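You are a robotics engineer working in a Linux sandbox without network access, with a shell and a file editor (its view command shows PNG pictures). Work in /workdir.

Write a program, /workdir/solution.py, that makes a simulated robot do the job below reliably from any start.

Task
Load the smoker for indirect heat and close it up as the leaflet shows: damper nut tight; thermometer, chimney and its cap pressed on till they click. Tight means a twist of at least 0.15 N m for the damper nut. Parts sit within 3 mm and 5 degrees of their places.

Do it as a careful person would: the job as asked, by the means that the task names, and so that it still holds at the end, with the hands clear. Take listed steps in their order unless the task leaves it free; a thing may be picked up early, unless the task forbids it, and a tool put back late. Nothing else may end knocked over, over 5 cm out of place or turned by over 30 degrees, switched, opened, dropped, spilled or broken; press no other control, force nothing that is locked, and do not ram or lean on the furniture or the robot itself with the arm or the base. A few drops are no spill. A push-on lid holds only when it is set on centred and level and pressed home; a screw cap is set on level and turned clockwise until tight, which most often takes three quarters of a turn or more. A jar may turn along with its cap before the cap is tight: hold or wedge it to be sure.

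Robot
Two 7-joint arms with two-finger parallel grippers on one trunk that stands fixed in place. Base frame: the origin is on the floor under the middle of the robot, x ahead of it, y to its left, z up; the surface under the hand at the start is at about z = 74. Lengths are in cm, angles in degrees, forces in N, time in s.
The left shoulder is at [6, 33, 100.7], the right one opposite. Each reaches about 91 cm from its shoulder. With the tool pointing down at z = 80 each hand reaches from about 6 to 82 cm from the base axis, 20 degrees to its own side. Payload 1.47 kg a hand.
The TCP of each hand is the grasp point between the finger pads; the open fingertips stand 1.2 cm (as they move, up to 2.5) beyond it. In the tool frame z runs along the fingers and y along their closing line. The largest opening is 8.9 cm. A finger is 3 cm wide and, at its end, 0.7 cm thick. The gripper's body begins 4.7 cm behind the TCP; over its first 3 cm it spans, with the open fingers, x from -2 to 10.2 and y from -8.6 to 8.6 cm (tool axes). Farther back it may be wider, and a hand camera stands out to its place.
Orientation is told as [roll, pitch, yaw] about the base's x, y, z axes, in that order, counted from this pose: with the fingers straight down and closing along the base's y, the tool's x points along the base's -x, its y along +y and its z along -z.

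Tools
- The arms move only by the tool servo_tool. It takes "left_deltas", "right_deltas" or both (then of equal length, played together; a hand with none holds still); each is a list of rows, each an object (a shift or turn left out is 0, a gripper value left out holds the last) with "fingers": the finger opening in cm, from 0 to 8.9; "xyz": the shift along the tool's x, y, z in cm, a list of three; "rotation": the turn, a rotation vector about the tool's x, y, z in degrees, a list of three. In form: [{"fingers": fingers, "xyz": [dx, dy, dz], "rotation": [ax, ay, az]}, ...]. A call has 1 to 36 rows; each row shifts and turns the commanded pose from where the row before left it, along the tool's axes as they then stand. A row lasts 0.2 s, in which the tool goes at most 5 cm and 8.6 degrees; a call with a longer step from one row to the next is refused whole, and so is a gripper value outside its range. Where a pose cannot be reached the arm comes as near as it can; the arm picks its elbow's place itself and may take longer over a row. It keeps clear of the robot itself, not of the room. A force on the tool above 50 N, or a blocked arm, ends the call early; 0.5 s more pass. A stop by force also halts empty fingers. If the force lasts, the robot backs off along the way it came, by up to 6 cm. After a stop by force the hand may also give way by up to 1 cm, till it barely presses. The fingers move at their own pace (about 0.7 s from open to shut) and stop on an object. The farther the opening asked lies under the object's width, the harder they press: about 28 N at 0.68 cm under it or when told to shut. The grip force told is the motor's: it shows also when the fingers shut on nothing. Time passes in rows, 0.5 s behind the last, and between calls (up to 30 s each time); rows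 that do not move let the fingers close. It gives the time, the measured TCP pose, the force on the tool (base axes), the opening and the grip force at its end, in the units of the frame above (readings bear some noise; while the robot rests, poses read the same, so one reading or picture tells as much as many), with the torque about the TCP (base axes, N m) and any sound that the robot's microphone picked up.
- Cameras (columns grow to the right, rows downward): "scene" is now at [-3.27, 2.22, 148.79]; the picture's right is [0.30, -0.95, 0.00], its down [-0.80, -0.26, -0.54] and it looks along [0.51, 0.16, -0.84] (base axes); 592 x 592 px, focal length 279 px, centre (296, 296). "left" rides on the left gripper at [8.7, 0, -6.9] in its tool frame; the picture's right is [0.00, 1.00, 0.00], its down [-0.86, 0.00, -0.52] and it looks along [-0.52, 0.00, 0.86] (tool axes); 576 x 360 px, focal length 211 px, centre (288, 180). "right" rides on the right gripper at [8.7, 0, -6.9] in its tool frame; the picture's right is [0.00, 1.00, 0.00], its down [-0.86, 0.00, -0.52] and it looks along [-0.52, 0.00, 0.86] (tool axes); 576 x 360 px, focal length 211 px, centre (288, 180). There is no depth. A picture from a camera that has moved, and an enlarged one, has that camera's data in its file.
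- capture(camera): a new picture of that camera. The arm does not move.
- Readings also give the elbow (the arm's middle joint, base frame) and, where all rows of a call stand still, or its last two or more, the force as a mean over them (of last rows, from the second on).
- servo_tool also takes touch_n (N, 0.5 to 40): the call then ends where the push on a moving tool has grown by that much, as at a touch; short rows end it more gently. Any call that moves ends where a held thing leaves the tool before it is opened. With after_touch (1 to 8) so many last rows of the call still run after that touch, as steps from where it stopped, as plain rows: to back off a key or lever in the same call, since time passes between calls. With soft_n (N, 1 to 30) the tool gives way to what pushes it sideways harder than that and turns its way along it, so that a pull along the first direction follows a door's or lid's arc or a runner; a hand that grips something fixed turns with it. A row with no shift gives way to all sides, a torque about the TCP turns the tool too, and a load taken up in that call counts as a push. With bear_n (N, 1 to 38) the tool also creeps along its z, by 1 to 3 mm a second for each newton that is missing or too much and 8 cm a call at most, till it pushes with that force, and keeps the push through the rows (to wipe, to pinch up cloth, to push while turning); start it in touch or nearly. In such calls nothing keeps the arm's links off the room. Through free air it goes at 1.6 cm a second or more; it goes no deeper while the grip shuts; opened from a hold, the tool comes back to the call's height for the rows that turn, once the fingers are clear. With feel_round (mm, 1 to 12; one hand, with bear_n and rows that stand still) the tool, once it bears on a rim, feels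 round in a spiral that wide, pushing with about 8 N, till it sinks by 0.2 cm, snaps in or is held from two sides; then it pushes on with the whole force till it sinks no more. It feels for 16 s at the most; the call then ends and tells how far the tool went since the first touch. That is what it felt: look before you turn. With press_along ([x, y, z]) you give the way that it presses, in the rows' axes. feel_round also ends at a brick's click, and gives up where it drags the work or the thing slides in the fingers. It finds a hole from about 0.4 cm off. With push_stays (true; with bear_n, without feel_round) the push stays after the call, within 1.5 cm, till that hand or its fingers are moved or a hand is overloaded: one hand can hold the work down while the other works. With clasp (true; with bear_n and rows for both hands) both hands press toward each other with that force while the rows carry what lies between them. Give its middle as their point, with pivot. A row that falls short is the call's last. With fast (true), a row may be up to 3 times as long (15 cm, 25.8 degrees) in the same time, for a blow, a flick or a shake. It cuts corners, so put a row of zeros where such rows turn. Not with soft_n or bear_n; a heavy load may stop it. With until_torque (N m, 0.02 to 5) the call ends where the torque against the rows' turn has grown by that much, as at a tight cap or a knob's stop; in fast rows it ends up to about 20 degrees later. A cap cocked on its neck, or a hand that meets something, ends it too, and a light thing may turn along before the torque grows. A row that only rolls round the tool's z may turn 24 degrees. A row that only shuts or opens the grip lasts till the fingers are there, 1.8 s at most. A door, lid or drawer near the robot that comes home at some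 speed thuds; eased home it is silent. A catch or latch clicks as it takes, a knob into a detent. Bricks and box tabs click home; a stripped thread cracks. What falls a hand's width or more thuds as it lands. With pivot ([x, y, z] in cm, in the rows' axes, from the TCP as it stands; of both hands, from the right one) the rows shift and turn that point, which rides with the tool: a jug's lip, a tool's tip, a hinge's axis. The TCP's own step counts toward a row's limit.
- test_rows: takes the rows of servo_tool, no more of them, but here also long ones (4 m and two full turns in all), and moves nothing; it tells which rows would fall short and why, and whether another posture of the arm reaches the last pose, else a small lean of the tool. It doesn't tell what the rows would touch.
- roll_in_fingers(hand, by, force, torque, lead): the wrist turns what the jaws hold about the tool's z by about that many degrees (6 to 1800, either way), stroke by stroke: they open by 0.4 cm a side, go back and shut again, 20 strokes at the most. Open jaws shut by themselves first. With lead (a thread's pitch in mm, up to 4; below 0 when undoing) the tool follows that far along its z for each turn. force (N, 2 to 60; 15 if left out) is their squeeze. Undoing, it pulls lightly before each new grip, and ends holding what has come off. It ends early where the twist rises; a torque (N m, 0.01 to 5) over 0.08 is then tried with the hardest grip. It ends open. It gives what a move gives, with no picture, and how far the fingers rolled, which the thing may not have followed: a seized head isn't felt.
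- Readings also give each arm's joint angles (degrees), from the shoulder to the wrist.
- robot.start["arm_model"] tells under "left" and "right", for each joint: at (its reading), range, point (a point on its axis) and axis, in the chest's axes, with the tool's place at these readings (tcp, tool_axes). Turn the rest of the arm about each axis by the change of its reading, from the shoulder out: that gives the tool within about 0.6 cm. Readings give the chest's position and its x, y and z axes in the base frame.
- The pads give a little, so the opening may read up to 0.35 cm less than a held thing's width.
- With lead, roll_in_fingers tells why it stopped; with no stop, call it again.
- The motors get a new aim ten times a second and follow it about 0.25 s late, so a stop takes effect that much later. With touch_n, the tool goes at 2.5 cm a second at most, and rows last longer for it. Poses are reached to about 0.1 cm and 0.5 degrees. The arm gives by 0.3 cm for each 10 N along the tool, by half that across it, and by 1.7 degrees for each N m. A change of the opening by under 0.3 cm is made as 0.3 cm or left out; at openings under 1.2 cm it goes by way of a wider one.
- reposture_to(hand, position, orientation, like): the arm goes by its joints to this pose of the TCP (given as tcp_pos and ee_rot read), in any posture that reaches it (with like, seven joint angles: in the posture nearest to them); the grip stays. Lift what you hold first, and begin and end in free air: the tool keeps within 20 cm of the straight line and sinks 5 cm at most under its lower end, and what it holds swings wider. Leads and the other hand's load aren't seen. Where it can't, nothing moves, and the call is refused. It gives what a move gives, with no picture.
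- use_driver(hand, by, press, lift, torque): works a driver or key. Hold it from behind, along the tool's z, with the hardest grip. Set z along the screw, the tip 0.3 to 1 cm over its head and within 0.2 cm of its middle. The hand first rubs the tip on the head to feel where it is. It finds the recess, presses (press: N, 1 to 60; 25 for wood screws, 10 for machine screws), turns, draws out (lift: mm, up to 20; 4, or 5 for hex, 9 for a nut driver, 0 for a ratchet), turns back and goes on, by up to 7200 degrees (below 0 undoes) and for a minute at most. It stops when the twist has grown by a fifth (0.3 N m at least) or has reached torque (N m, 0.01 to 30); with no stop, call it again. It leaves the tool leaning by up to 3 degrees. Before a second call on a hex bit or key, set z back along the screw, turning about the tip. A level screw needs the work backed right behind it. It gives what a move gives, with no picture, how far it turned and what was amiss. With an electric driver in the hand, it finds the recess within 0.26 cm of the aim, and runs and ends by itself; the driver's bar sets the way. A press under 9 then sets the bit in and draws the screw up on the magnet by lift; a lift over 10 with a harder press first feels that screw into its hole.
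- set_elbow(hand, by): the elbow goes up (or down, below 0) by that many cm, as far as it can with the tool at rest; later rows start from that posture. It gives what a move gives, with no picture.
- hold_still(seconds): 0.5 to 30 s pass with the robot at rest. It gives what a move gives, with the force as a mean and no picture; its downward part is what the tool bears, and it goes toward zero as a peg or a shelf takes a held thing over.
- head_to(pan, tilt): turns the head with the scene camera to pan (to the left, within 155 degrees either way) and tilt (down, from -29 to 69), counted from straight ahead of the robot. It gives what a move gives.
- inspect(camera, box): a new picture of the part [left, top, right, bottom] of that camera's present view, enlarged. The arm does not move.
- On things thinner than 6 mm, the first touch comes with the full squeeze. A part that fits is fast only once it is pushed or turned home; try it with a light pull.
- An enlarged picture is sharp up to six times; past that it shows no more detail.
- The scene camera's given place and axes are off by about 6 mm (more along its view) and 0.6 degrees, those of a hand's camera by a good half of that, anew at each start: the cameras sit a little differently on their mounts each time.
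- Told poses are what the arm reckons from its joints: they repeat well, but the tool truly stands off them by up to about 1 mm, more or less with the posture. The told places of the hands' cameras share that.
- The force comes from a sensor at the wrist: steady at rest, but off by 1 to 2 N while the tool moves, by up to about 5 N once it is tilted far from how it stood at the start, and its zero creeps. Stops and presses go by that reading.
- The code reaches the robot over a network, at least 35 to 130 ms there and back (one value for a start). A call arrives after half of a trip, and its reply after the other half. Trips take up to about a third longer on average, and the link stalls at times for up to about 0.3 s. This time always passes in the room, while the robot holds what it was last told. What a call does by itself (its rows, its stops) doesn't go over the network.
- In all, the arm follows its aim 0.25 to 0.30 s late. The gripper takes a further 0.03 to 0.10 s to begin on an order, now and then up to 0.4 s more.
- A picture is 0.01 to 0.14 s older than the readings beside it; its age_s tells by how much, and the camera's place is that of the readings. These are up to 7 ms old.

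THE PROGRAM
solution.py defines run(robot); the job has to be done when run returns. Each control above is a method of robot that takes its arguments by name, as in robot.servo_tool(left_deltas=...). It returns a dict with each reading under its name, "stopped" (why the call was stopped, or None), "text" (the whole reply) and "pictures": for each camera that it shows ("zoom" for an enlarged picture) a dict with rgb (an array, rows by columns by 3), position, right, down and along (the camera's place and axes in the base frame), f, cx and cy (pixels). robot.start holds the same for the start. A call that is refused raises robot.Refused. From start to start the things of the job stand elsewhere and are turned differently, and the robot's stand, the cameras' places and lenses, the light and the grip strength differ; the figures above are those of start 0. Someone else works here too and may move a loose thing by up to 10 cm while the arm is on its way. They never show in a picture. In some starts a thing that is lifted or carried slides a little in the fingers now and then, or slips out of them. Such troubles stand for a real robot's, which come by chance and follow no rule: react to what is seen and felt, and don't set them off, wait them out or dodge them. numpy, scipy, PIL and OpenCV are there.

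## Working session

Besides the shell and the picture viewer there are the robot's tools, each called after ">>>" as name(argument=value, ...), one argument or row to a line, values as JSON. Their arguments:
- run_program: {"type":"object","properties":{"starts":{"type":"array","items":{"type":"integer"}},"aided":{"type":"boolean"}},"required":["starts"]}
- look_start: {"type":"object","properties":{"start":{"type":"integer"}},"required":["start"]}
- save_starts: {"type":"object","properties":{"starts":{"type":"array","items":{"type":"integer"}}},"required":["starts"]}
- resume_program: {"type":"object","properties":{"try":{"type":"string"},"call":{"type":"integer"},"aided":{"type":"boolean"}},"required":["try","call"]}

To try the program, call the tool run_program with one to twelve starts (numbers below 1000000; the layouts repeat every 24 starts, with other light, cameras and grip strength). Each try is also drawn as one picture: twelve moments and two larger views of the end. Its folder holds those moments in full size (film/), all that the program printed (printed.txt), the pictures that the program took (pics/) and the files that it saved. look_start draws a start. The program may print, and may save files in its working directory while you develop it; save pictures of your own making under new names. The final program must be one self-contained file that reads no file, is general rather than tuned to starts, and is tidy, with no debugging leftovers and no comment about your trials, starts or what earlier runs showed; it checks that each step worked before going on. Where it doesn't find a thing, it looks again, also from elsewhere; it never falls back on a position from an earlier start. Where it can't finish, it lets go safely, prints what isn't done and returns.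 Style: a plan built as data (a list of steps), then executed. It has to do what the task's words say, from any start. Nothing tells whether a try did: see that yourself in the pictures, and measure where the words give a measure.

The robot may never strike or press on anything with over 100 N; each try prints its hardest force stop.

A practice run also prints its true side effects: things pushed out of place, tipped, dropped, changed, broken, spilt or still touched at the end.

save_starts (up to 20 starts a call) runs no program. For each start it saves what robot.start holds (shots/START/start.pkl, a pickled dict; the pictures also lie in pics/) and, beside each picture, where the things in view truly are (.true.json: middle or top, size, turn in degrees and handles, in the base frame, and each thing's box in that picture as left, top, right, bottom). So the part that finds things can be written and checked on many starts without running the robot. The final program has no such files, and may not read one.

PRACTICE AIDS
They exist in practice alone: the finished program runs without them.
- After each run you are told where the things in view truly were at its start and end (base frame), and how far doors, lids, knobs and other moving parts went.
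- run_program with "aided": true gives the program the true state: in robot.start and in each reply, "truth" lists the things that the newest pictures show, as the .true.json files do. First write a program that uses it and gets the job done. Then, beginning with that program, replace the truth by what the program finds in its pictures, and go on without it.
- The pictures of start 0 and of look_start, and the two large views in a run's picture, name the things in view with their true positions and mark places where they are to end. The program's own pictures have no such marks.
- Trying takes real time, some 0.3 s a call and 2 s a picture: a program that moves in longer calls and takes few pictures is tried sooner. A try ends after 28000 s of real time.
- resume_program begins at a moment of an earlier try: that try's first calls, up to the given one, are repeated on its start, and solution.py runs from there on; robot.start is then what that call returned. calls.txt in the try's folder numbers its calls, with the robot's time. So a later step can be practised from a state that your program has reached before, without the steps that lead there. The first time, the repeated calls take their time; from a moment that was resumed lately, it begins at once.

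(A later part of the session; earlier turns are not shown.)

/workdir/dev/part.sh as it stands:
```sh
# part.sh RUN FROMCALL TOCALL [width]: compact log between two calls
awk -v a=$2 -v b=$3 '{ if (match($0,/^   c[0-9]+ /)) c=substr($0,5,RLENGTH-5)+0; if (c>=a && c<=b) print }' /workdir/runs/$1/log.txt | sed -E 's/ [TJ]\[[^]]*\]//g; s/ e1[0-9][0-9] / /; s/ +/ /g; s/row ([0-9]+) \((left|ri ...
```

```bash
cd /workdir; sh dev/part.sh 038_start140 491 880 170 | grep -v "^ c[0-9]* [0-9]*s [lr] [0-9]* p.* w8\.[0-9]* g0\.[0-9] $" | grep -v "refit.*\(firebox\|lid\|grate\|brisket\|board\|damper\|nut\|thermo\|chimney\)" | head -150
```

```text
 freely v[143, 144, 145] 1.8s grease cup [81.28 39.56 76.25] yaw -4 tilt 0 sup 0.72 
 choose 0.2s grease cup [81.28 39.56 76.25] yaw -4 tilt 0 sup 0.72 left cost 2.14 open 5.7 drop 0.00 tilts 23/23/0 tip[ 0.27 -0. 3.25] to [56. 18.7 78.25]
 c505 716s l 28 p[80.68,39.68,86.45] r[-0.1,22.1,176.3] F[-0.3,0.6,0.6] w5.68 g0.2 
 refit v146 grease cup s0.79 n4 at[81.26 39.53 76.25] yaw -5.0 tilt 0.0 d[-0.02 -0.03 0. ]
 c507 717s l 2 p[80.57,39.57,86.47] r[-0.1,22.1,176.4] F[0.0,1.3,-0.1] w5.68 g0.0 
 c508 718s l 2 p[80.55,39.57,86.46] r[-0.1,22.6,175.8] F[-0.3,0.9,0.1] w5.68 g0.0 
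 c509 720s l 8 {'touch_n': 4} p[80.57,39.55,83.48] r[-0.1,22.5,175.8] F[-0.2,0.6,0.4] w5.68 g0.0 
 c510 722s l 4 {'touch_n': 4} p[80.64,39.57,81.97] r[-0.1,22.6,175.8] F[0.0,0.4,-0.1] w5.68 g0.0 
 refit v147 grease cup s0.81 n5 at[81.25 39.51 76.25] yaw -6.0 tilt 0.0 d[-0.01 -0.02 0. ]
 c512 724s l 7 {'touch_n': 4} p[80.61,39.65,79.58] r[0.4,22.6,176.0] F[-0.2,0.6,-0.3] w5.68 g0.1 
 c513 725s l 2 p[80.6,39.53,79.52] r[0.4,22.6,176.0] F[-0.3,0.8,0.2] w5.68 g0.1 
 c514 727s l 2 p[80.63,39.54,79.59] r[0.3,22.6,176.0] F[0.0,0.5,2.5] w3.81 g13.9 
 c516 728s l 3 p[80.56,39.54,80.41] r[0.4,22.6,176.0] F[-0.2,0.8,-0.2] w3.81 g12.9 
 c517 730s l 3 p[80.56,39.51,83.5] r[0.4,22.6,176.0] F[-0.1,0.8,-0.2] w3.81 g13.6 
 load v149 grease cup at[-0.72 0. 3.32] s0.75 
 c520 734s l 19 p[56.1,19.69,93.29] r[0.3,22.1,91.9] F[0.7,-0.1,-1.5] w3.81 g13.4 
 load v150 grease cup at[-0.72 0. 3.32] s0.80 
 c522 735s l 2 p[55.99,19.75,93.29] r[-0.3,22.6,91.2] F[0.7,-0.2,-1.3] w3.81 g13.0 
 c523 738s l 13 {'touch_n': 3} p[56.01,19.78,88.37] r[-0.3,22.6,91.2] F[0.3,-0.2,-1.3] w3.81 g13.8 
 c524 740s l 4 {'touch_n': 3} p[55.95,19.87,86.86] r[0.3,22.6,91.4] F[0.3,-0.5,-1.3] w3.81 g13.3 
 load v151 grease cup at[-0.72 0. 3.32] s0.85 
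 c526 741s l 2 p[56.01,19.26,86.9] r[0.2,22.6,91.4] F[0.2,-0.2,-1.5] w3.81 g13.4 
 c527 744s l 12 {'touch_n': 3} p[55.98,19.27,85.05] r[0.3,22.6,91.4] F[0.1,0.0,-1.4] w3.81 g13.5 
 c528 746s l 10 {'touch_n': 3} p[55.99,19.3,83.54] r[0.2,22.6,91.9] F[0.5,-0.1,-1.3] w3.81 g14.0 
 c529 748s l 2 p[55.98,19.3,83.54] r[-0.3,22.6,91.7] F[0.7,-0.6,-1.0] w4.36 g0.1 
 c530 749s l 4 p[55.94,19.32,85.56] r[-0.3,22.6,91.7] F[0.4,-0.4,-0.9] w4.36 g0.1 
 c531 750s l 4 p[56.03,19.31,91.57] r[-0.1,22.5,91.7] F[0.5,-0.2,-1.2] w4.36 g0.1 
 refit v152 grease cup GONE s0.17 n0 at[56. 18.68 80.5 ] yaw 91.4 tilt 0.0 d[0. 0. 0.]
 refit v152,153,154 grease cup GONE s0.18 n0 at[56. 18.68 80.5 ] yaw 91.4 tilt 0.0 d[0. 0. 0.]
 refit v152,153,154 grease cup GONE s0.20 n0 at[56. 18.68 80.5 ] yaw 91.4 tilt 0.0 d[0. 0. 0.]
 search 1 least 0.55 1.3s: grease cup [56.09 18.17 76.25] yaw -1 tilt 0 sup 0.62
Trying to put the grease cup in its place: the grease cup is not in its place.
== step 29 put the grease cup in its place call 547 t 768.9 real 817
 c562 795s l reposture_to {'position': [26.0,52.0,110.0],'orientation': [0.0,0.0,100.0],'like': [10,-50,-30,127,-23,97,-95]} p[25.98,52.04,109.97] r[0.1,-0.1,100.0] F[0.0
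 freely v[160, 161, 162] 1.4s grease cup [56.07 18.19 76.25] yaw -1 tilt 0 sup 0.57 
 choose 0.2s grease cup [56.07 18.19 76.25] yaw -1 tilt 0 sup 0.57 None
 choose 0.2s brisket [ 34.7 -16.58 76. ] yaw 163 tilt 0 sup 0.79 right cost 0.06 open 7.5 drop 0.00 tilts 0/0/0 tip[0. 0. 0.6] to [ 39.42 -35.86 74. ]
 c569 814s r 22 p[34.83,-16.61,83.79] r[0.0,-0.1,-107.1] F[0.9,0.6,0.6] w7.48 g0.1 
 c571 816s r 8 {'touch_n': 4} p[34.75,-16.6,80.75] r[0.0,-0.1,-107.1] F[0.9,0.5,0.8] w7.48 g0.1 
 c572 818s r 4 {'touch_n': 4} p[34.78,-16.56,79.22] r[-0.1,-0.1,-107.1] F[0.9,0.6,0.9] w7.48 g0.1 
 c574 820s r 7 {'touch_n': 4} p[34.64,-16.51,76.79] r[0.1,0.3,-107.0] F[0.6,0.6,1.0] w7.48 g0.1 
 c575 821s r 2 p[34.7,-16.55,76.8] r[0.1,0.4,-107.0] F[1.1,0.3,1.1] w5.57 g3.7 
 c577 822s r 3 p[34.71,-16.53,77.79] r[0.1,0.4,-107.0] F[0.8,0.6,-1.6] w5.57 g3.9 
 c578 823s r 3 p[34.67,-16.55,80.82] r[0.1,0.4,-107.0] F[1.0,0.5,-1.5] w5.57 g3.9 
 load v166 brisket at[-0.01 0. 0.8 ] s0.78 
 c581 827s r 15 p[39.47,-35.81,81.91] r[0.1,-0.4,-89.7] F[0.9,0.4,-1.4] w5.57 g4.3 
 load v167 brisket at[-0.01 0. 0.8 ] s0.70 
 c583 833s r 26 {'touch_n': 3} p[39.43,-35.76,77.7] r[0.0,0.1,-90.1] F[1.0,0.5,-1.6] w5.57 g3.9 
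 c584 835s r 9 {'touch_n': 3} p[39.43,-35.85,76.81] r[0.1,0.1,-90.1] F[1.0,0.4,-1.5] w5.57 g3.9 row 8: TOUCH 
 c585 836s r 2 p[39.43,-35.86,76.81] r[0.1,0.1,-89.7] F[0.9,0.3,0.7] w6.12 g0.1 
 c586 838s r 4 p[39.48,-35.84,78.81] r[0.1,0.1,-89.6] F[0.9,0.7,0.6] w6.12 g0.0 
 c587 839s r 4 p[39.46,-35.82,84.8] r[0.1,0.1,-89.6] F[0.9,0.5,0.5] w6.12 g0.1 
 c590 844s r 18 p[25.94,-51.84,110.03] r[-0.3,-0.2,-100.1] F[1.0,0.5,0.6] w6.12 g0.1 
 choose 0.1s lid [55.92 33.84 79.15] yaw -90 tilt 0 sup 0.79 left cost 0.30 open 3.6 drop 0.00 tilts 0/0/0 tip[0. 0. 8.1] to [59.3 34.18 74. ]
 c594 849s l 23 p[55.9,33.85,91.62] r[-0.2,0.2,179.9] F[0.1,-0.2,-0.2] w3.63 g0.1 
 c596 852s l 8 {'touch_n': 4} p[55.91,33.85,88.6] r[0.0,-0.2,-179.4] F[-0.4,0.3,0.0] w3.63 g0.0 
 c597 853s l 4 {'touch_n': 4} p[55.86,33.84,87.1] r[0.0,-0.2,-179.9] F[-0.1,-0.2,-0.2] w3.63 g0.0 
 c599 855s l 7 {'touch_n': 4} p[55.94,33.85,84.69] r[0.0,0.4,-179.9] F[0.2,-0.4,0.2] w3.63 g0.0 
 c600 856s l 2 p[55.95,33.84,84.69] r[0.0,0.4,-179.9] F[-0.5,-0.9,0.6] w1.8 g28.3 
 c602 858s l 3 p[56.04,33.91,85.71] r[0.2,0.3,-179.8] F[0.6,0.9,-6.0] w1.8 g27.8 
 c603 859s l 3 p[55.99,33.92,88.65] r[-0.2,0.3,-179.8] F[0.3,2.3,-7.0] w1.8 g28.0 
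 load v172 lid at[-0.09 0. 5.54] s0.84 
 c606 864s l 21 p[59.33,34.13,89.73] r[0.0,-0.3,-90.3] F[-0.2,0.0,-6.1] w1.8 g27.4 
 load v173 lid at[-0.09 0. 5.54] s0.71 
 c608 865s l 2 p[59.28,34.37,89.7] r[-0.1,-0.3,-89.8] F[-0.1,-0.1,-6.3] w1.8 g27.9 
 c609 866s l 2 p[59.3,34.27,89.7] r[-0.1,-0.3,-89.9] F[-0.2,-0.3,-6.4] w1.8 g27.9 
 c610 872s l 26 {'touch_n': 3} p[59.29,34.2,85.84] r[-0.1,-0.3,-89.8] F[-0.3,-0.2,-6.2] w1.8 g27.6 
 c611 874s l 11 {'touch_n': 3} p[59.3,34.24,84.74] r[-0.1,0.3,-89.8] F[-0.6,-0.3,-5.4] w1.8 g28.0 row 10: TOUCH 
 c612 876s l 2 p[59.29,34.26,84.73] r[-0.1,0.3,-89.9] F[-0.2,-0.2,-0.1] w2.35 g0.1 
 c613 877s l 4 p[59.28,34.25,86.78] r[0.0,0.3,-89.9] F[0.2,-0.2,-0.2] w2.35 g0.1 
 c614 878s l 4 p[59.27,34.29,92.77] r[-0.1,0.3,-89.9] F[0.2,0.0,-0.2] w2.35 g0.1 
Trying to put the grease cup in its place: there is no way to grip the grease cup.
== step 29 put the grease cup in its place call 615 t 878.4 real 952
 fit v175,176,177,178,179,180,181,182,183,184,185,186,187,188,189,190 bench sup 0.60 at[61.22 2.13 96. ] yaw -0.0 tilt 0.0 d[-0.14 -0.05 -0. ] r[-0. -0. -0.1]
 refit v176,175,189,181 grease cup GONE s0.09 n3 at[56.07 18.19 76.25] yaw -1.4 tilt 0.0 d[0. 0. 0.]
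 search 2 least 0.55 3.3s: 
 search 2 least 0.43 3.2s: 
 search 2 least 0.33 3.4s: chimney pipe [72.01 13.16 75.95] yaw 164 tilt 90 sup 0.42
 fit v159,8,182,158,7,15 firebox sup 0.60 at[56.38 4.72 81.44] yaw 91.4 tilt 0.0 d[ 0.01 -0.01 -0. ] r[-0. 0. 0.1]
 fit v12,186,6,11,10,185 fittings board sup 0.73 at[ 69.54 -31.74 75.5 ] yaw -90.0 tilt 0.0 d[-0. 0.01 -0. ] r[-0. -0. -0.]
 fit v6,180,5,179,11,185 cooking grate sup 0.56 at[ 55.12 -31.6 75.92] yaw 89.9 tilt 0.0 d[-0.01 -0. -0. ] r[ 0. 0. -0.]
 fit v168,180,179,181,175 brisket sup 0.65 at[ 39.37 -35.81 76. ] yaw 179.5 tilt 0.0 d[-0.01 0.01 -0. ] r[ 0. -0. -0.]
 fit v174,178,187,177,176 lid sup 0.73 at[59.21 34.27 79.15] yaw 0.3 tilt 0.0 d[ 0.01 0.04 -0. ] r[0. 0. 0.1]
 fit v184,10,12,186,183,9 vent damper sup 0.66 at[ 73.89 -20.61 74.88] yaw 36.7 tilt 10.6 d[0. 0.01 0. ] r[ 0. -0. 0.]
 fit v12,184,10,6,180,11 damper nut sup 0.62 at[ 67.05 -24.58 75.6 ] yaw 1.4 tilt 0.0 d[ 0. 0. -0.] r[-0. -0. 0.1]
 fit v10,184,16,12,9,183 thermometer sup 0.62 at[ 72.37 -10.61 75.55] yaw 0.0 tilt 0.0 d[ 0. -0.01 0. ] r[-0. -0. 0.]
 fit v190,189,188,183,187 chimney pipe sup 0.42 at[72.01 13.15 75.95] yaw 163.9 tilt 90.0 d[ 0.01 -0.01 -0. ] r[0. 0. 0.1]
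 fit v186,12,184,10,185,11 chimney cap sup 0.80 at[ 81.91 -32.94 75.8 ] yaw 0.8 tilt 0.0 d[0. 0.01 0. ] r[ 0. -0. 0.5]
 hunt v[175, 176, 177, 178, 179, 180, 181, 182, 183, 184, 185, 186, 187, 188, 189, 190] 7.0s: grease cup [ 48.11 -22.37 77.48] yaw 94 tilt 65 sup 0.34; grease cup [ 48.11
 freely v[191, 192, 193] 2.0s grease cup [ 49.25 -22.05 76.86] yaw 102 tilt 102 sup 0.27 
 fit v196,197,198,199,200,201,202,203,204,205,206,207,208,209,210,211 bench sup 0.65 at[61.2 2.12 96. ] yaw -0.0 tilt 0.0 d[-0.02 -0.01 -0. ] r[-0. 0. 0.]
 search 1 least 0.55 2.6s: 
 search 1 least 0.43 2.5s: 
 search 1 least 0.33 2.5s: 
 fit v195,203,159,8,182,194 firebox sup 0.63 at[56.38 4.68 81.44] yaw 91.4 tilt 0.0 d[ 0.02 -0.07 -0. ] r[0. 0. 0.]
 fit v207,12,186,205,201,6 fittings board sup 0.74 at[ 69.53 -31.57 75.5 ] yaw -90.0 tilt 0.0 d[-0. 0.2 -0. ] r[-0. -0. -0.]
 fit v201,6,180,200,5,206 cooking grate sup 0.58 at[ 55.12 -31.61 75.92] yaw 89.8 tilt 0.0 d[ 0. -0.02 0. ] r[-0. 0. -0.]
 fit v168,180,201,179,200,181 brisket sup 0.71 at[ 39.41 -35.84 76. ] yaw 179.9 tilt 0.0 d[ 0.02 -0.03 -0. ] r[-0. 0. -0.]
 fit v174,209,178,208,187,198 lid sup 0.76 at[59.23 34.22 79.15] yaw 0.1 tilt 0.0 d[ 0. -0.02 -0. ] r[-0. 0. 0.]
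 fit v184,10,205,207,12,186 vent damper sup 0.65 at[ 73.87 -20.62 74.88] yaw 36.5 tilt 10.6 d[-0.01 -0.02 0. ] r[ 0. -0. -0.]
 fit v207,12,184,201,10,205 damper nut sup 0.68 at[ 67.05 -24.65 75.6 ] yaw 0.7 tilt 0.0 d[-0.02 -0.03 0. ] r[ 0. -0. -0.5]
 fit v205,10,184,16,207,211 thermometer sup 0.63 at[ 72.34 -10.63 75.55] yaw -0.2 tilt 0.0 d[-0.02 -0.02 0. ] r[-0. -0. -0.1]
 fit v211,205,209,210 chimney pipe sup 0.57 at[71.81 12.4 75.95] yaw 164.1 tilt 90.0 d[-0.24 0.08 -0. ] r[-0. -0. -0.]
 fit v186,12,207,184,10,205 chimney cap sup 0.76 at[ 81.89 -32.97 75.8 ] yaw 2.1 tilt 0.0 d[-0.01 -0.03 0. ] r[ 0. -0. 0.8]
 hunt v[196, 197, 198, 199, 200, 201, 202, 203, 204, 205, 206, 207, 208, 209, 210, 211] 8.1s: grease cup [ 61.94 -41.45 76.6 ] yaw -91 tilt 71 sup 0.44; grease cup [ 61.9
 c709 1050s l reposture_to {'position': [26.0,52.0,110.0],'orientation': [0.0,0.0,100.0],'like': [10,-50,-30,127,-23,97,-95]} p[26.0,52.02,110.03] r[0.0,0.1,99.9] F[-0.3,
 freely v[212, 213, 214] 2.0s grease cup [ 61.54 -41. 75.75] yaw 90 tilt 55 sup 0.34 
 freely v[215, 216, 217] 2.1s grease cup [ 62.2 -37.97 77.18] yaw -178 tilt 102 sup 0.32 
 c738 1101s l reposture_to {'position': [26.0,52.0,110.0],'orientation': [0.0,0.0,100.0],'like': [10,-50,-30,127,-23,97,-95]} p[26.03,51.98,110.01] r[-0.1,0.0,100.1] F[-0
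 search 1 least 0.55 1.3s: 
 search 1 least 0.43 1.3s: 
 search 1 least 0.33 1.3s: grease cup [50.33 11.12 79.22] yaw 180 tilt 80 sup 0.55
 hunt v[218, 219, 220] 11.4s: grease cup [49.32 14.11 87.5 ] yaw -180 tilt 69 sup 0.30; grease cup [49. 14.07 88.2 ] yaw 1 tilt 97 sup 0.27; grease cup [52.35 18.26 87.97
 freely v[221, 222, 223] 1.3s grease cup [49.63 10.99 79. ] yaw -0 tilt 104 sup 0.43 
 freely v[224, 225, 226] 1.9s grease cup [50.11 13.86 86.73] yaw 2 tilt 60 sup 0.32 
 freely v[227, 228, 229] 1.9s grease cup [51.86 18.24 88.18] yaw 120 tilt 56 sup 0.22 
 freely v[230, 231, 232] 1.0s grease cup [50.47 11.59 79.12] yaw 2 tilt 74 sup 0.66 
 choose 0.1s grease cup [50.47 11.59 79.12] yaw 2 tilt 74 sup 0.66 None
Trying to put the grease cup in its place: there is no way to grip the grease cup.
== step 29 put the grease cup in its place call 779 t 1176.6 real 1313
 freely v[235, 236, 237] 0.8s grease cup [49.83 11.41 78.58] yaw 1 tilt 59 sup 0.68 
 choose 0.2s grease cup [49.83 11.41 78.58] yaw 1 tilt 59 sup 0.68 None
Trying to put the grease cup in its place: there is no way to grip the grease cup.
== step 29 put the grease cup in its place call 794 t 1202.6 real 1355
 freely v[240, 241, 242] 1.1s grease cup [50.61 10.96 78.39] yaw -178 tilt 96 sup 0.71 
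 choose 0.1s grease cup [50.61 10.96 78.39] yaw -178 tilt 96 sup 0.71 None
Trying to put the grease cup in its place: there is no way to grip the grease cup.
== step 29 put the grease cup in its place call 809 t 1230.8 real 1389
 fit v243,244,245,246,247,248,249,250,251,252,253,254,255,256,257,258 bench sup 0.59 at[61.24 2.15 96. ] yaw 0.0 tilt 0.0 d[0.04 0.03 0. ] r[-0. 0. 0.]
 fit v234,239,195,203,159,8 firebox sup 0.62 at[56.38 4.72 81.44] yaw 91.4 tilt 0.0 d[ 0.05 -0.04 0. ] r[-0. 0. 0.1]
 fit v207,12,254,186,205,201 fittings board sup 0.73 at[ 69.54 -31.54 75.5 ] yaw -90.0 tilt 0.0 d[ 0. 0.02 -0. ] r[0. 0. 0.]
 fit v240,241,242 grease cup sup 0.77 at[50.61 10.96 78.39] yaw -178.2 tilt 96.1 d[ 0. -0. -0.] r[ 0. -0. 0.1]
 fit v201,6,248,180,200,247 cooking grate sup 0.58 at[ 55.16 -31.6 75.92] yaw 89.9 tilt 0.0 d[-0.03 0.01 0. ] r[-0. 0. 0.]
 fit v168,180,248,201,179,247 brisket sup 0.71 at[ 39.38 -35.83 76. ] yaw 179.9 tilt 0.0 d[-0.02 0. -0. ] r[-0. 0. -0.1]
 fit v174,209,178,219,208,255 lid sup 0.76 at[59.25 34.22 79.15] yaw 0.1 tilt 0.0 d[ 0.03 -0.02 -0. ] r[-0. -0. 0.]
 fit v184,252,10,205,207,12 vent damper sup 0.65 at[ 73.88 -20.63 74.88] yaw 36.6 tilt 10.6 d[0.01 0.02 0. ] r[ 0. -0. 0.]
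 fit v207,12,254,184,201,252 damper nut sup 0.66 at[ 67.04 -24.57 75.6 ] yaw -0.1 tilt 0.0 d[-0. 0.01 0. ] r[-0. -0. -0.4]
 fit v252,205,10,184,258,16 thermometer sup 0.63 at[ 72.35 -10.62 75.55] yaw -0.2 tilt 0.0 d[0. 0.01 0. ] r[-0. 0. -0.]
 fit v211,258,218,205,252,256 chimney pipe sup 0.63 at[71.81 12.4 75.95] yaw 164.0 tilt 90.0 d[-0. -0. -0.] r[ 0. 0. -0.1]
 fit v186,12,254,207,184,252 chimney cap sup 0.78 at[ 81.9 -32.94 75.8 ] yaw 2.7 tilt 0.0 d[0.01 0.02 0. ] r[ 0. -0. 0.2]
 freely v[261, 262, 263] 0.6s grease cup [50.26 11.07 78.68] yaw 165 tilt 6 sup 0.41 
 search 1 least 0.55 1.1s: 
 search 1 least 0.43 1.1s: grease cup [50.69 6.33 79.37] yaw -178 tilt 80 sup 0.46
 hunt v[264, 265, 266] 11.0s: 
 freely v[267, 268, 269] 1.3s grease cup [51.16 6.01 79.22] yaw 93 tilt 80 sup 0.49 
Trying to put the grease cup in its place: the grease cup is not where it was.
Not done: put the grease cup in its place.
Not done: put the cooking grate in its place.
Not done: put the brisket in its place.
Not done: bring the vent damper within reach.
```

```bash
cd /workdir; sh dev/part.sh 038_start104 976 1188 190 | grep -v "^ c[0-9]* [0-9]*s [lr] [0-9]* p.* w8\.[0-9]* g0\.[0-9] $" | grep -v "refit.*\(firebox\|lid\|grate\|brisket\|board\|damper\|nut\|thermo\)" | head -130
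```

```text
 c978 1589s l 24 p[26.09,52.04,109.98] r[0.0,0.0,99.8] F[0.3,0.0,-0.2] w4.41 g0.1 
 freely v[273, 274, 275] 2.2s chimney cap [ 79.21 -22.51 75.8 ] yaw 1 tilt 0 sup 0.73 
 choose 0.3s chimney cap [ 79.21 -22.51 75.8 ] yaw 1 tilt 0 sup 0.73 right cost 1.30 open 6.5 drop 0.00 tilts 15/15/0 tip[0.25 0.07 1.38] to [54.39 9.28 96.04]
 c992 1622s r 36 p[78.13,-23.32,85.13] r[-9.0,10.4,158.4] F[-0.9,-0.1,-0.4] w6.61 g0.0 
 c993 1625s r 12 p[78.89,-22.62,84.57] r[0.4,14.9,-163.7] F[-0.8,-0.1,-0.5] w6.61 g0.1 
 refit v276 chimney cap s0.85 n4 at[ 79.24 -22.51 75.8 ] yaw 1.0 tilt 0.0 d[ 0.03 0.01 -0. ]
 c995 1627s r 8 {'touch_n': 4} p[78.98,-22.64,81.56] r[-0.2,14.9,-163.3] F[-0.8,-0.1,-0.2] w6.61 g0.0 
 c996 1629s r 4 {'touch_n': 4} p[78.86,-22.63,80.11] r[-0.1,15.4,-163.8] F[-0.7,-0.2,-0.2] w6.61 g0.0 
 refit v277 chimney cap s0.81 n5 at[ 79.25 -22.51 75.8 ] yaw 1.1 tilt 0.0 d[ 0.01 0. -0. ]
 c998 1631s r 7 {'touch_n': 4} p[78.96,-22.58,77.67] r[0.3,14.8,-163.7] F[-0.5,-0.1,-0.3] w6.61 g0.1 
 c999 1632s r 2 p[78.94,-22.57,77.65] r[0.4,14.8,-163.7] F[-0.6,-0.3,-0.2] w4.79 g23.9 
 c1001 1634s r 3 p[78.92,-22.54,78.69] r[0.3,14.8,-163.7] F[-0.8,-0.2,-0.8] w4.79 g23.6 
 c1002 1635s r 3 p[78.97,-22.59,81.71] r[0.3,14.9,-163.7] F[-0.7,0.0,-0.8] w4.79 g23.9 
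 load v279 chimney cap at[-0.16 0. 1.87] s0.91 
 c1005 1640s r 36 p[64.26,-3.91,95.44] r[0.3,14.9,-164.9] F[-0.8,-0.5,-0.3] w3.81 g0.1 row 24: the held thing left the tool; the commanded pose is now the measured one ['heard: thud']
 c1006 1642s r 2 p[64.26,-3.91,95.49] r[0.2,14.9,-164.8] F[-0.8,-0.3,-0.3] w4.41 g0.0 
 c1007 1643s r 4 p[64.24,-3.9,97.46] r[0.2,14.9,-164.8] F[-0.7,-0.4,-0.6] w4.41 g0.1 
 c1008 1645s r 4 p[64.24,-3.89,103.42] r[0.2,14.9,-164.8] F[-0.8,-0.3,-0.6] w4.41 g0.1 
 c1017 1663s r reposture_to {'position': [26.0,-52.0,110.0],'orientation': [0.0,0.0,-99.99999999999999],'like': [10,-50,-30,127,-23,97,-95]} p[25.97,-52.02,110.01] r[0.1,0.1,-99.9] F[-0.2,-0
 search 1 least 0.55 2.0s: chimney cap [80.93 3.76 75.8 ] yaw -1 tilt 0 sup 0.65
Trying to stand the chimney pipe the right way up: the chimney cap left the fingers.
== step 45 stand the chimney pipe the right way up call 1020 t 1671.4 real 2087
 freely v[283, 284, 285] 2.4s chimney cap [80.77 3.7 75.8 ] yaw -0 tilt 0 sup 0.62 
 choose 0.1s chimney cap [80.77 3.7 75.8 ] yaw -0 tilt 0 sup 0.62 None
 c1033 1708s l reposture_to {'position': [26.0,52.0,110.0],'orientation': [0.0,0.0,100.0],'like': [10,-50,-30,127,-23,97,-95]} p[25.98,51.92,110.0] r[0.3,-0.2,100.0] F[-0.3,0.0,0.0] w8.86 g0
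 c1035 1717s r 36 p[50.84,-26.58,96.65] r[24.7,-5.1,-49.0] F[-0.9,0.1,-0.8] w0.0 g22.8 
 c1036 1724s r 36 p[78.99,2.27,81.54] r[23.5,-49.9,-0.1] F[-1.1,0.3,-1.7] w0.0 g22.7 
 c1037 1725s r 1 p[78.98,2.24,81.54] r[23.6,-49.8,-0.2] F[-1.1,0.1,-1.8] w0.0 g23.2 
 c1038 1726s r 2 p[78.8,2.49,81.15] r[24.6,-50.2,-0.5] F[-1.2,0.4,-1.7] w0.0 g22.8 
 c1039 1727s r 2 p[78.77,2.57,81.04] r[24.6,-50.2,-0.5] F[-1.1,0.3,-1.6] w0.0 g22.3 
 c1040 1730s r 14 {'touch_n': 2.5} p[78.69,2.53,79.79] r[23.5,-49.9,0.3] F[-1.1,0.0,-1.3] w0.0 g23.1 row 9: TOUCH 
 c1041 1731s r 3 {'bear_n': 3} p[78.77,2.61,79.81] r[23.8,-50.2,0.1] F[-2.7,-0.5,3.4] w0.0 g23.1 
 c1042 1738s r 33 {'bear_n': 3} p[76.46,0.51,77.71] r[23.6,-49.5,0.1] F[1.3,2.0,3.0] w0.0 g22.6 
 c1043 1740s r 3 {'bear_n': 3} p[76.39,0.44,77.67] r[23.7,-49.3,0.0] F[0.2,2.7,3.3] w0.0 g23.1 
 c1044 1741s r 3 p[76.34,0.19,78.48] r[23.8,-49.4,0.2] F[-1.0,0.5,-1.9] w0.0 g22.6 
 c1045 1742s r 4 p[76.29,0.18,83.42] r[23.8,-49.4,0.2] F[-1.0,0.3,-1.7] w0.0 g22.8 
 c1055 1765s r reposture_to {'position': [26.0,-52.0,110.0],'orientation': [0.0,0.0,-99.99999999999999],'like': [10,-50,-30,127,-23,97,-95]} p[25.95,-52.01,109.96] r[-0.2,-0.1,-100.1] F[-0.3
 freely v[286, 287, 288] 2.3s chimney cap [78.85 2.12 74.96] yaw 35 tilt 99 sup 0.15 
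 search 1 least 0.55 0.9s: chimney cap [81.65 5.05 75.8 ] yaw 2 tilt 0 sup 0.64
Trying to stand the chimney pipe the right way up: the chimney cap is not where it was.
== step 45 stand the chimney pipe the right way up call 1067 t 1787.6 real 2221
 c1098 1830s r reposture_to {'position': [26.0,-52.0,110.0],'orientation': [0.0,0.0,-99.99999999999999],'like': [10,-50,-30,127,-23,97,-95]} p[25.97,-51.98,109.95] r[-0.1,-0.1,-100.1] F[-0.1
 fit v292,293,294,295,296,297,298,299,300,301,302,303,304,305,306,307 bench sup 0.69 at[56.51 17.12 96. ] yaw -0.0 tilt 0.0 d[-0.17 0.05 0. ] r[ 0. 0. -0.]
 refit v301,307,303,300 chimney cap s0.70 n6 at[81.7 5. 75.8] yaw 0.8 tilt 0.0 d[ 0.05 -0.04 -0. ]
 fit v292,293,294,295,296,297,298,299,300,301,302,303,304,305,306,307 firebox sup 0.67 at[50.52 15.66 81.44] yaw -90.0 tilt 0.0 d[0.03 0.01 0. ] r[-0. -0. -0.]
 fit v293,2,25,191,193,127 firebox sup 0.56 at[50.5 15.65 81.44] yaw -90.0 tilt 0.0 d[-0.02 -0.01 -0. ] r[0. 0. 0.]
 fit v303,12,10,301,282,291 fittings board sup 0.70 at[ 66.14 -17.58 75.5 ] yaw -89.4 tilt 0.0 d[-0.02 0.22 -0. ] r[-0. -0. -0.]
 fit v290,289,301,307,303,291 chimney cap sup 0.68 at[81.68 5. 75.8 ] yaw 0.9 tilt 0.0 d[-0.02 -0. -0. ] r[-0. -0. 0.1]
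 freely v[308, 309, 310] 2.3s chimney cap [81.58 4.93 75.8 ] yaw -5 tilt 0 sup 0.61 
 choose 0.1s chimney cap [81.58 4.93 75.8 ] yaw -5 tilt 0 sup 0.61 None
Trying to stand the chimney pipe the right way up: there is no way to grip the chimney cap.
== step 45 stand the chimney pipe the right way up call 1116 t 1858.1 real 2314
 freely v[311, 312, 313] 2.1s chimney cap [81.58 4.96 75.8 ] yaw 0 tilt 0 sup 0.68 
 choose 0.1s chimney cap [81.58 4.96 75.8 ] yaw 0 tilt 0 sup 0.68 None
Trying to stand the chimney pipe the right way up: there is no way to grip the chimney cap.
== step 45 stand the chimney pipe the right way up call 1126 t 1876.8 real 2348
 c1129 1901s l reposture_to {'position': [26.0,52.0,110.0],'orientation': [0.0,0.0,100.0],'like': [10,-50,-30,127,-23,97,-95]} p[25.97,52.04,109.96] r[0.0,0.1,100.1] F[0.1,-0.1,0.0] w8.86 g0
 freely v[314, 315, 316] 2.3s chimney cap [81.58 4.98 75.8 ] yaw -0 tilt 0 sup 0.63 
 choose 0.1s chimney cap [81.58 4.98 75.8 ] yaw -0 tilt 0 sup 0.63 None
Trying to stand the chimney pipe the right way up: there is no way to grip the chimney cap.
== step 45 stand the chimney pipe the right way up call 1139 t 1920.3 real 2398
 fit v317,318,319,320,321,322,323,324,325,326,327,328,329,330,331,332 bench sup 0.67 at[56.55 17.09 96. ] yaw -0.0 tilt 0.0 d[ 0.05 -0.03 0. ] r[ 0. 0. -0.]
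 refit v326,332,325,331 chimney cap s0.77 n6 at[81.59 4.97 75.8 ] yaw -0.7 tilt 0.0 d[ 0.01 -0. -0. ]
 fit v317,318,319,320,321,322,323,324,325,326,327,328,329,330,331,332 firebox sup 0.68 at[50.49 15.66 81.44] yaw -90.0 tilt 0.0 d[-0.01 0.02 0. ] r[-0. -0. 0.1]
 fit v293,2,318,25,191,193 firebox sup 0.65 at[50.49 15.63 81.44] yaw -90.0 tilt 0.0 d[-0. -0.03 -0. ] r[ 0. 0. -0.]
 fit v303,12,328,10,301,282 fittings board sup 0.69 at[ 66.16 -17.57 75.5 ] yaw -89.4 tilt 0.0 d[ 0.01 0.01 -0. ] r[0. 0. 0.]
 fit v314,315,316,326,332,325 chimney cap sup 0.62 at[81.56 4.98 75.8 ] yaw -0.2 tilt 0.0 d[-0.03 0.01 -0. ] r[ 0. -0. 0.4]
 freely v[333, 334, 335] 2.2s chimney cap [81.58 4.97 75.8 ] yaw 1 tilt 0 sup 0.63 
 choose 0.1s chimney cap [81.58 4.97 75.8 ] yaw 1 tilt 0 sup 0.63 None
Trying to stand the chimney pipe the right way up: there is no way to grip the chimney cap.
 c1188 2018s l reposture_to {'position': [26.0,52.0,110.0],'orientation': [0.0,0.0,100.0],'like': [10,-50,-30,127,-23,97,-95]} p[26.0,52.0,109.97] r[0.1,-0.1,99.9] F[-0.1,-0.1,0.0] w8.86 g0.
Not done: stand the chimney pipe the right way up.
Not done: press the chimney pipe home.
Not done: put the chimney cap in its place.
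Not done: press the chimney cap home.
END calls 1188 t 2018.0 real 2502
```

```bash
cd /workdir; sed -n 108,169p src/60_scene.py; grep -n "mistakes\|details" src/30_vision.py; awk '/^def (search|tell_apart|resolve|settle)/{f=1} f' src/30_vision.py | head -120; head -30 runs/038_start140/log.txt | grep -v "^   c" | cut -c1-600
```

```text
    # Looking.

    def survey(self):
        """Looks down on the whole bench, each time from other spots, and finds whatever is not known yet."""
        views, aside = [], next(self.asides)
        for arm, spots in zip(self.arms, ((22, 50), (-28, -2))):
            views += self.overhead(arm, [(41 + aside, y + aside, 95 * arm.side) for y in spots])
        if not self.bench.found:
            for arm in self.arms:
                arm.camera.learn_from_fingers([view for view in views if view.camera is arm.camera])
            self.bench.pose, self.bench.found = find_bench(views), True
        x, y = self.bench.pose[:2, 3]
        for arm, spots in zip(self.arms[::-1], ((-14, -38), (36, 10))):
            views += self.overhead(arm, [(x + 13 - aside, y + spot + aside, 180) for spot in spots])
        fit([self.bench], views)
        area = np.array([(x - 36, y - 60), (x + 34, y + 60)])
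        self.take_stock(views, area)
        fit([thing for thing in self.standing if thing.kind in (FIREBOX, LID, BASKET, PAN, STICK) and not thing.base],
            views, self.things, calibrate=True)
        for thing in self.standing[1:]:
            if not thing.base and thing.views:
                fit([thing], thing.views, self.things, reach=0.3)
        for thing in self.inventory[1:]:
            if not thing.found or not thing.base and thing.support < LIKELY:
                self.track_down(thing, views, area, (TABLE, TABLE + FLOORS[BOARD]))

    def overhead(self, arm, spots):
        views = []
        for x, y, heading in spots:
            pose = looking_at(np.array([x, y, TABLE]), 39, heading, 90)
            if self.bench.found:
                self.go(arm, pose, 8.9)
            else:
                arm.move(*sweep_poses(arm, arm.pose, pose), opening=8.9)
            views += [arm.look(), arm.look(block(-18, 18, -18, 18, 0, 0) + (x, y, TABLE))]
        return views

    def look_round(self, point, radius, count, wider=()):
        """Views of what lies within a radius of a point, and within any wider ones, from as many sides as asked."""
        relief, views = self.relief(), []
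        poses = np.array([looking_at(point, max(22, 1.8 * radius) + farther, heading, elevation)
                          for farther, heading, elevation in product((0, 8, 18), range(0, 360, 20), (90, 75, 60, 48, 35))])
        eyes, targets = (poses @ CAMERA_MOUNT)[:, :3, 3], point + block(-1.5, 1.5, -1.5, 1.5, 0.5, 0.5)
        screens = [thing for thing in self.standing if length(thing.middle - point) > 2]
        costs = np.array([4 * hidden_by(screens, targets, eye).mean() for eye in eyes])
        room = shelf_room(self.bench, poses, hand_points(8.9))
        costs += length(eyes - point) / 20 + (tilt_of(poses @ DOWN) / 60) ** 2 + np.interp(room, (1.4, 3), (2, 0))
        costs += angle_between(eyes - point, np.array([0, 0, 1])) > 50
        costs[(relief.hand_lift(poses, 8.9, 2) > -2) | (room < 1.4)] = np.inf
        for _ in range(count + 3):
            totals = np.array([np.where(relief.arm_lift(arm, poses) > 0, np.inf, costs + arm.effort(poses)) for arm in self.arms])
            which, index = np.unravel_index(totals.argmin(), totals.shape)
            if len(views) == count * (1 + len(wider)) or not np.isfinite(totals.min()):
                break
            costs += 3 * np.clip(1 - angle_between(eyes - point, eyes[index] - point) / 40, 0, 1)
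            with suppress(Setback):
                self.go(self.arms[which], poses[index], 8.9)
                views += [self.arms[which].look(point + r * np.vstack([np.eye(3), -np.eye(3)])) for r in (radius, *wider)]
        if not views:
            raise Setback("there is nowhere to look from")
        return views

422:    poses = [thing.pose @ mistake for mistake in thing.kind.mistakes]
484:    if thing.kind.details:
485:        details = Thing(Kind("details", thing.kind.details), thing.pose)
486:        merit *= 0.7 + 0.6 * support_of(details, visible_edges(details, views, [*known, thing]))
def search(kinds, views, known, area, floors, least):
    """Finds things of the listed kinds between the two corners of an area, if their merit reaches least.

    floors lists the level surfaces that they may lie on, as (the thing it belongs to, height).
    """
    solid = [t for t in known if all(t is not owner for owner, _ in floors) and t.kind is not BENCH]
    sweep, options = Sweep(views, *area, [apply(t.pose, t.kind.shape.hull) for t in solid] + fixtures(known[0])), []
    for kind in dict.fromkeys(kinds):
        guesses = [(score, Thing(kind, pose)) for (owner, height), rest in product(floors, kind.rests)
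                   for score, pose in sweep.candidates(kind, raised(rest, height), 20)
                   if lies_over(apply(pose, kind.shape.middle), owner)]
        guesses = [thing for _, thing in sorted(guesses, key=lambda guess: -guess[0])
                   if all(overlap(thing, other) < 0.15 for other in solid)]
        for guess in guesses[:kinds.count(kind) + (2 if kind.shape.radius > 6 else 7)]:
            near = best_views(views, guess.middle, 5)
            options += [weigh(trial, near, known) for trial in lookalikes(guess)]
            if any(owner.kind is BOARD and lies_over(guess.middle, owner) for owner, _ in floors):
                options.append(weigh(guess, near, known, ANY_WAY))
    found, missing = [], list(kinds)
    for merit, thing in sorted(options, key=lambda option: -option[0]):
        if merit > least and thing.kind in missing and all(overlap(thing, other) < 0.15 for other in found + solid):
            found.append(thing)
            missing.remove(thing.kind)
    return found


def hunt(kind, views, known, relief, area, heights):
    """Guesses at a thing of a kind that lies any way on the relief, with its foot at one of the heights."""
    loose = [apply(t.pose, t.kind.shape.hull) for t in known if t.kind.shape.radius < 7 and not t.base]
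    sweep, guesses = Sweep(views, *area, loose + fixtures(known[0]), 0.3 if kind.shape.radius < 7 else 0.6), []
    for rest, height in product(kind.falls, heights):
        scores, poses = map(np.array, zip(*sweep.candidates(kind, raised(rest, height), 40)))
        body, spots = apply(rest, kind.shape.surface), poses @ inverse(rest)
        resting = (relief.lift(spots, body * (0.7, 0.7, 1), 0) < 0.6) & (relief.lift(spots, body, 0.5) > -0.9)
        guesses += [(score, Thing(kind, pose)) for score, pose in zip(scores[resting], poses[resting])]

    def judge(guess, reach):
        near = best_views(views, guess.middle, 5)
        merit, thing = weigh(guess, near, known, ANY_WAY, reach)
        witnesses = sum(support_of(thing, visible_edges(thing, [view], known)) > 0.25 for view in near)
        buried = relief.top(thing.middle) > thing.middle[2] + 0.3
        return merit * (1 if witnesses > 1 else 0.6) * (not buried), thing

    options = []
    for _, guess in sorted(guesses, key=lambda guess: -guess[0]):
        rivals = sum(length(guess.middle - other.middle) < 2 for _, other in options)
        if len(options) < 40 and rivals < 8 and lies_over(guess.middle, known[0]):
            options += [judge(trial, 1) for trial in (lookalikes(guess) if kind.small else [guess])]
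    options = [judge(trial, 0.7) for _, thing in sorted(options, key=lambda option: -option[0])[:6] for trial in lookalikes(thing)]
    return [replace(thing, support=merit) for merit, thing in options if merit > 0.18]


def weigh(thing, views, known, spread=ON_TABLE, reach=0.7):
    """Fits a guess, and returns its merit with it."""
    fit([thing], views, known, spread, reach)
    merit = thing.support * tone_match(thing.kind, tone_of(thing, views, known)) ** 0.5
    if thing.kind.details:
        details = Thing(Kind("details", thing.kind.details), thing.pose)
        merit *= 0.7 + 0.6 * support_of(details, visible_edges(details, views, [*known, thing]))
    return merit * (1 if spread is ON_TABLE else 0.9), thing


def lies_over(point, owner):
    shape = owner.kind.shape
    beyond = np.abs(apply(inverse(owner.pose), point) - shape.middle) - np.ptp(shape.corners, axis=0) / 2
    return np.all(beyond[:2] < ((0, 10) if owner.kind is BENCH else 2))


def straighten(thing):
    """Turns a round thing about its own axis so that its y lies level, as grips on a lying part need it."""
    if thing.kind.fold == 0 and np.hypot(*thing.pose[2, :2]) > 0.05:
        thing.pose = thing.pose @ frame(yaw=np.degrees(np.arctan2(thing.pose[2, 1], thing.pose[2, 0])))


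def pose_freely(thing, views, known, heights):
    """Fits a small thing that may lie any way, trying many tilts; a rest on one of the heights is preferred."""
    kind, earlier, options = thing.kind, thing.pose, []
    for tilt in (0, 25, 50, 75, 100, 130, 180):
        for heading in np.arange(0, 360, 45 if 0 < tilt < 180 else 360):
            lean = frame(yaw=heading) @ turn(y=tilt) @ frame(yaw=yaw_of(thing.pose) - heading)
            guess = Thing(kind, frame(*thing.middle) @ lean @ frame(*-kind.shape.middle))
            fit([guess], views, known, ANY_WAY, 0.8, most=80)
            options.append(guess)
    options = sorted(options, key=lambda guess: -guess.support)[:4]
    for guess in options:
        fit([guess], views, known, ANY_WAY, 0.3)
    best = max(options, key=lambda guess: guess.support)
    thing.pose, thing.support, merit = best.pose, 0.93 * best.support, 0.93 * best.support
    for guess, flip, rest, height in product(options[:2], kind.flips, kind.rests, heights):
        pose = guess.pose @ flip
        heading = np.degrees(np.arctan2(pose[1, 2], pose[0, 2])) if tilt_of(rest) else yaw_of(pose)
        resting = Thing(kind, frame(*guess.middle[:2], height, heading) @ rest)
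        nearness = 1 - max(abs(tilt_of(pose) - tilt_of(rest)) / 12, abs(resting.middle[2] - guess.middle[2]) / 0.5)
        if nearness > 0:
            fit([resting], views, known, ON_TABLE, 0.3)
            if resting.support * (1 + 0.3 * nearness) > merit:
                thing.pose, thing.support, merit = resting.pose, resting.support, resting.support * (1 + 0.3 * nearness)
    if thing.sided:
        thing.pose = nearest_turn(kind, thing.pose, earlier)
    straighten(thing)
== step 0 find the parts call 0 t 0 real 0
  fit v1,2,3,4,5,6,7,8 bench sup 0.62 at[61.33  2.21 96.  ] yaw 0.1 tilt 0.0 d[0.13 0.11 0.  ] r[-0.  -0.   0.1]
  fit v1,2,3,4,5,6,7,8,9,10,11,12,13,14,15,16 bench sup 0.58 at[61.36  2.18 96.  ] yaw 0.1 tilt 0.0 d[ 0.02 -0.03  0.  ] r[ 0.  0. -0.]
  search 2 least 0.55 4.3s: lid [55.89 33.81 79.15] yaw -90 tilt 0 sup 0.69
  search 1 least 0.43 2.3s: firebox [56.4   4.75 81.44] yaw 92 tilt 0 sup 0.59
  search 7 least 0.55 6.3s: hickory stick [35.37  3.22 75.18] yaw -0 tilt 0 sup 0.79; drip pan [ 37.23 -35.38  76.08] yaw 8 tilt 0 sup 0.77; brisket [ 34.78 -16.68  76.  ] yaw 163 tilt 0 sup 0.70; charcoal basket [38.25 46.78 76.96] yaw 177 tilt 0 sup 0.66; hickory stick [43.06  1.49 75.18] yaw -2 tilt 0 sup 0.67; cooking grate [ 55.32 -31.93  75.92] yaw 90 tilt 0 sup 0.62; fittings board [ 69.65 -31.66  75.5 ] yaw -90 tilt 0 sup 0.62
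  search 1 least 0.55 0.6s: heat baffle [ 43.26 -13.33  77.17] yaw 3 tilt 0 sup 0.62
  search 12 least 0.55 7.6s: briquette [34.98 30.68 75.4 ] yaw 22 tilt 0 sup 0.91; briquette [42.47 29.36 75.4 ] yaw 8 tilt 0 sup 0.91; briquette [34.87 21.8  75.4 ] yaw 82 tilt 0 sup 0.88; briquette [41.97 19.63 75.4 ] yaw 11 tilt 0 sup 0.88; briquette [42.24 12.34 75.4 ] yaw 72 tilt 0 sup 0.82; briquette [75.07  0.48 75.4 ] yaw 38 tilt 0 sup 0.71; chimney cap [ 81.88 -33.01  75.8 ] yaw -1 tilt 0 sup 0.66; thermometer [ 72.22 -10.75  75.55] yaw 0 tilt 0 sup 0.62; grease cup [81.22 39.57 76.25] yaw -2 tilt 0 sup 0.58
  search 3 least 0.43 3.5s: vent damper [ 73.84 -20.71  74.88] yaw 37 tilt 11 sup 0.61
  search 2 least 0.33 2.8s: damper nut [ 67.06 -24.66  75.6 ] yaw -0 tilt 0 sup 0.54; chimney pipe [71.5  11.15 75.95] yaw 164 tilt 90 sup 0.41
  fit v8,7,15,1,13 firebox sup 0.62 at[56.35  4.72 81.44] yaw 91.4 tilt 0.0 d[ 0.   -0.03 -0.  ] r[-0.   0.   0.1]
  fit v12,6,11,10,5 fittings board sup 0.74 at[ 69.54 -31.73  75.5 ] yaw -89.9 tilt 0.0 d[-0.11 -0.08 -0.  ] r[-0.  -0.  -0.4]
  fit v4,3,1,2,5 charcoal basket sup 0.67 at[38.2  46.72 76.96] yaw 177.4 tilt 0.0 d[-0. -0.  0.] r[-0.  0. -0.]
  fit v2,1,3,4,7 briquette sup 0.94 at[34.92 30.62 75.4 ] yaw 22.3 tilt 0.0 d[-0.06 -0.05  0.  ] r[0. 0. 0.]
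  fit v2,1,3,4,7 briquette sup 0.93 at[42.41 29.31 75.4 ] yaw 8.3 tilt 0.0 d[-0.06 -0.06  0.  ] r[-0.  -0.   0.5]
  fit v2,1,7,3,4 briquette sup 0.92 at[34.82 21.77 75.4 ] yaw 82.2 tilt 0.0 d[-0.05 -0.03  0.  ] r[ 0.   0.  -0.2]
  fit v2,1,7,3,8 briquette sup 0.93 at[41.91 19.61 75.4 ] yaw 11.5 tilt 0.0 d[-0.06 -0.01  0.  ] r[-0.  -0.   0.1]
  fit v2,8,1,7,3 briquette sup 0.92 at[42.19 12.3  75.4 ] yaw 71.8 tilt 0.0 d[-0.06 -0.04 -0.  ] r[ 0.   0.  -0.2]
  fit v16,10,9,15,7 briquette sup 0.91 at[75.08  0.39 75.4 ] yaw 38.7 tilt 0.0 d[ 0.01 -0.09 -0.  ] r[-0.   0.   0.5]
  fit v8,7,1,2,5 hickory stick sup 0.81 at[35.29  3.26 75.18] yaw -0.4 tilt 0.0 d[-0. -0.  0.] r[-0. -0.  0.]
```

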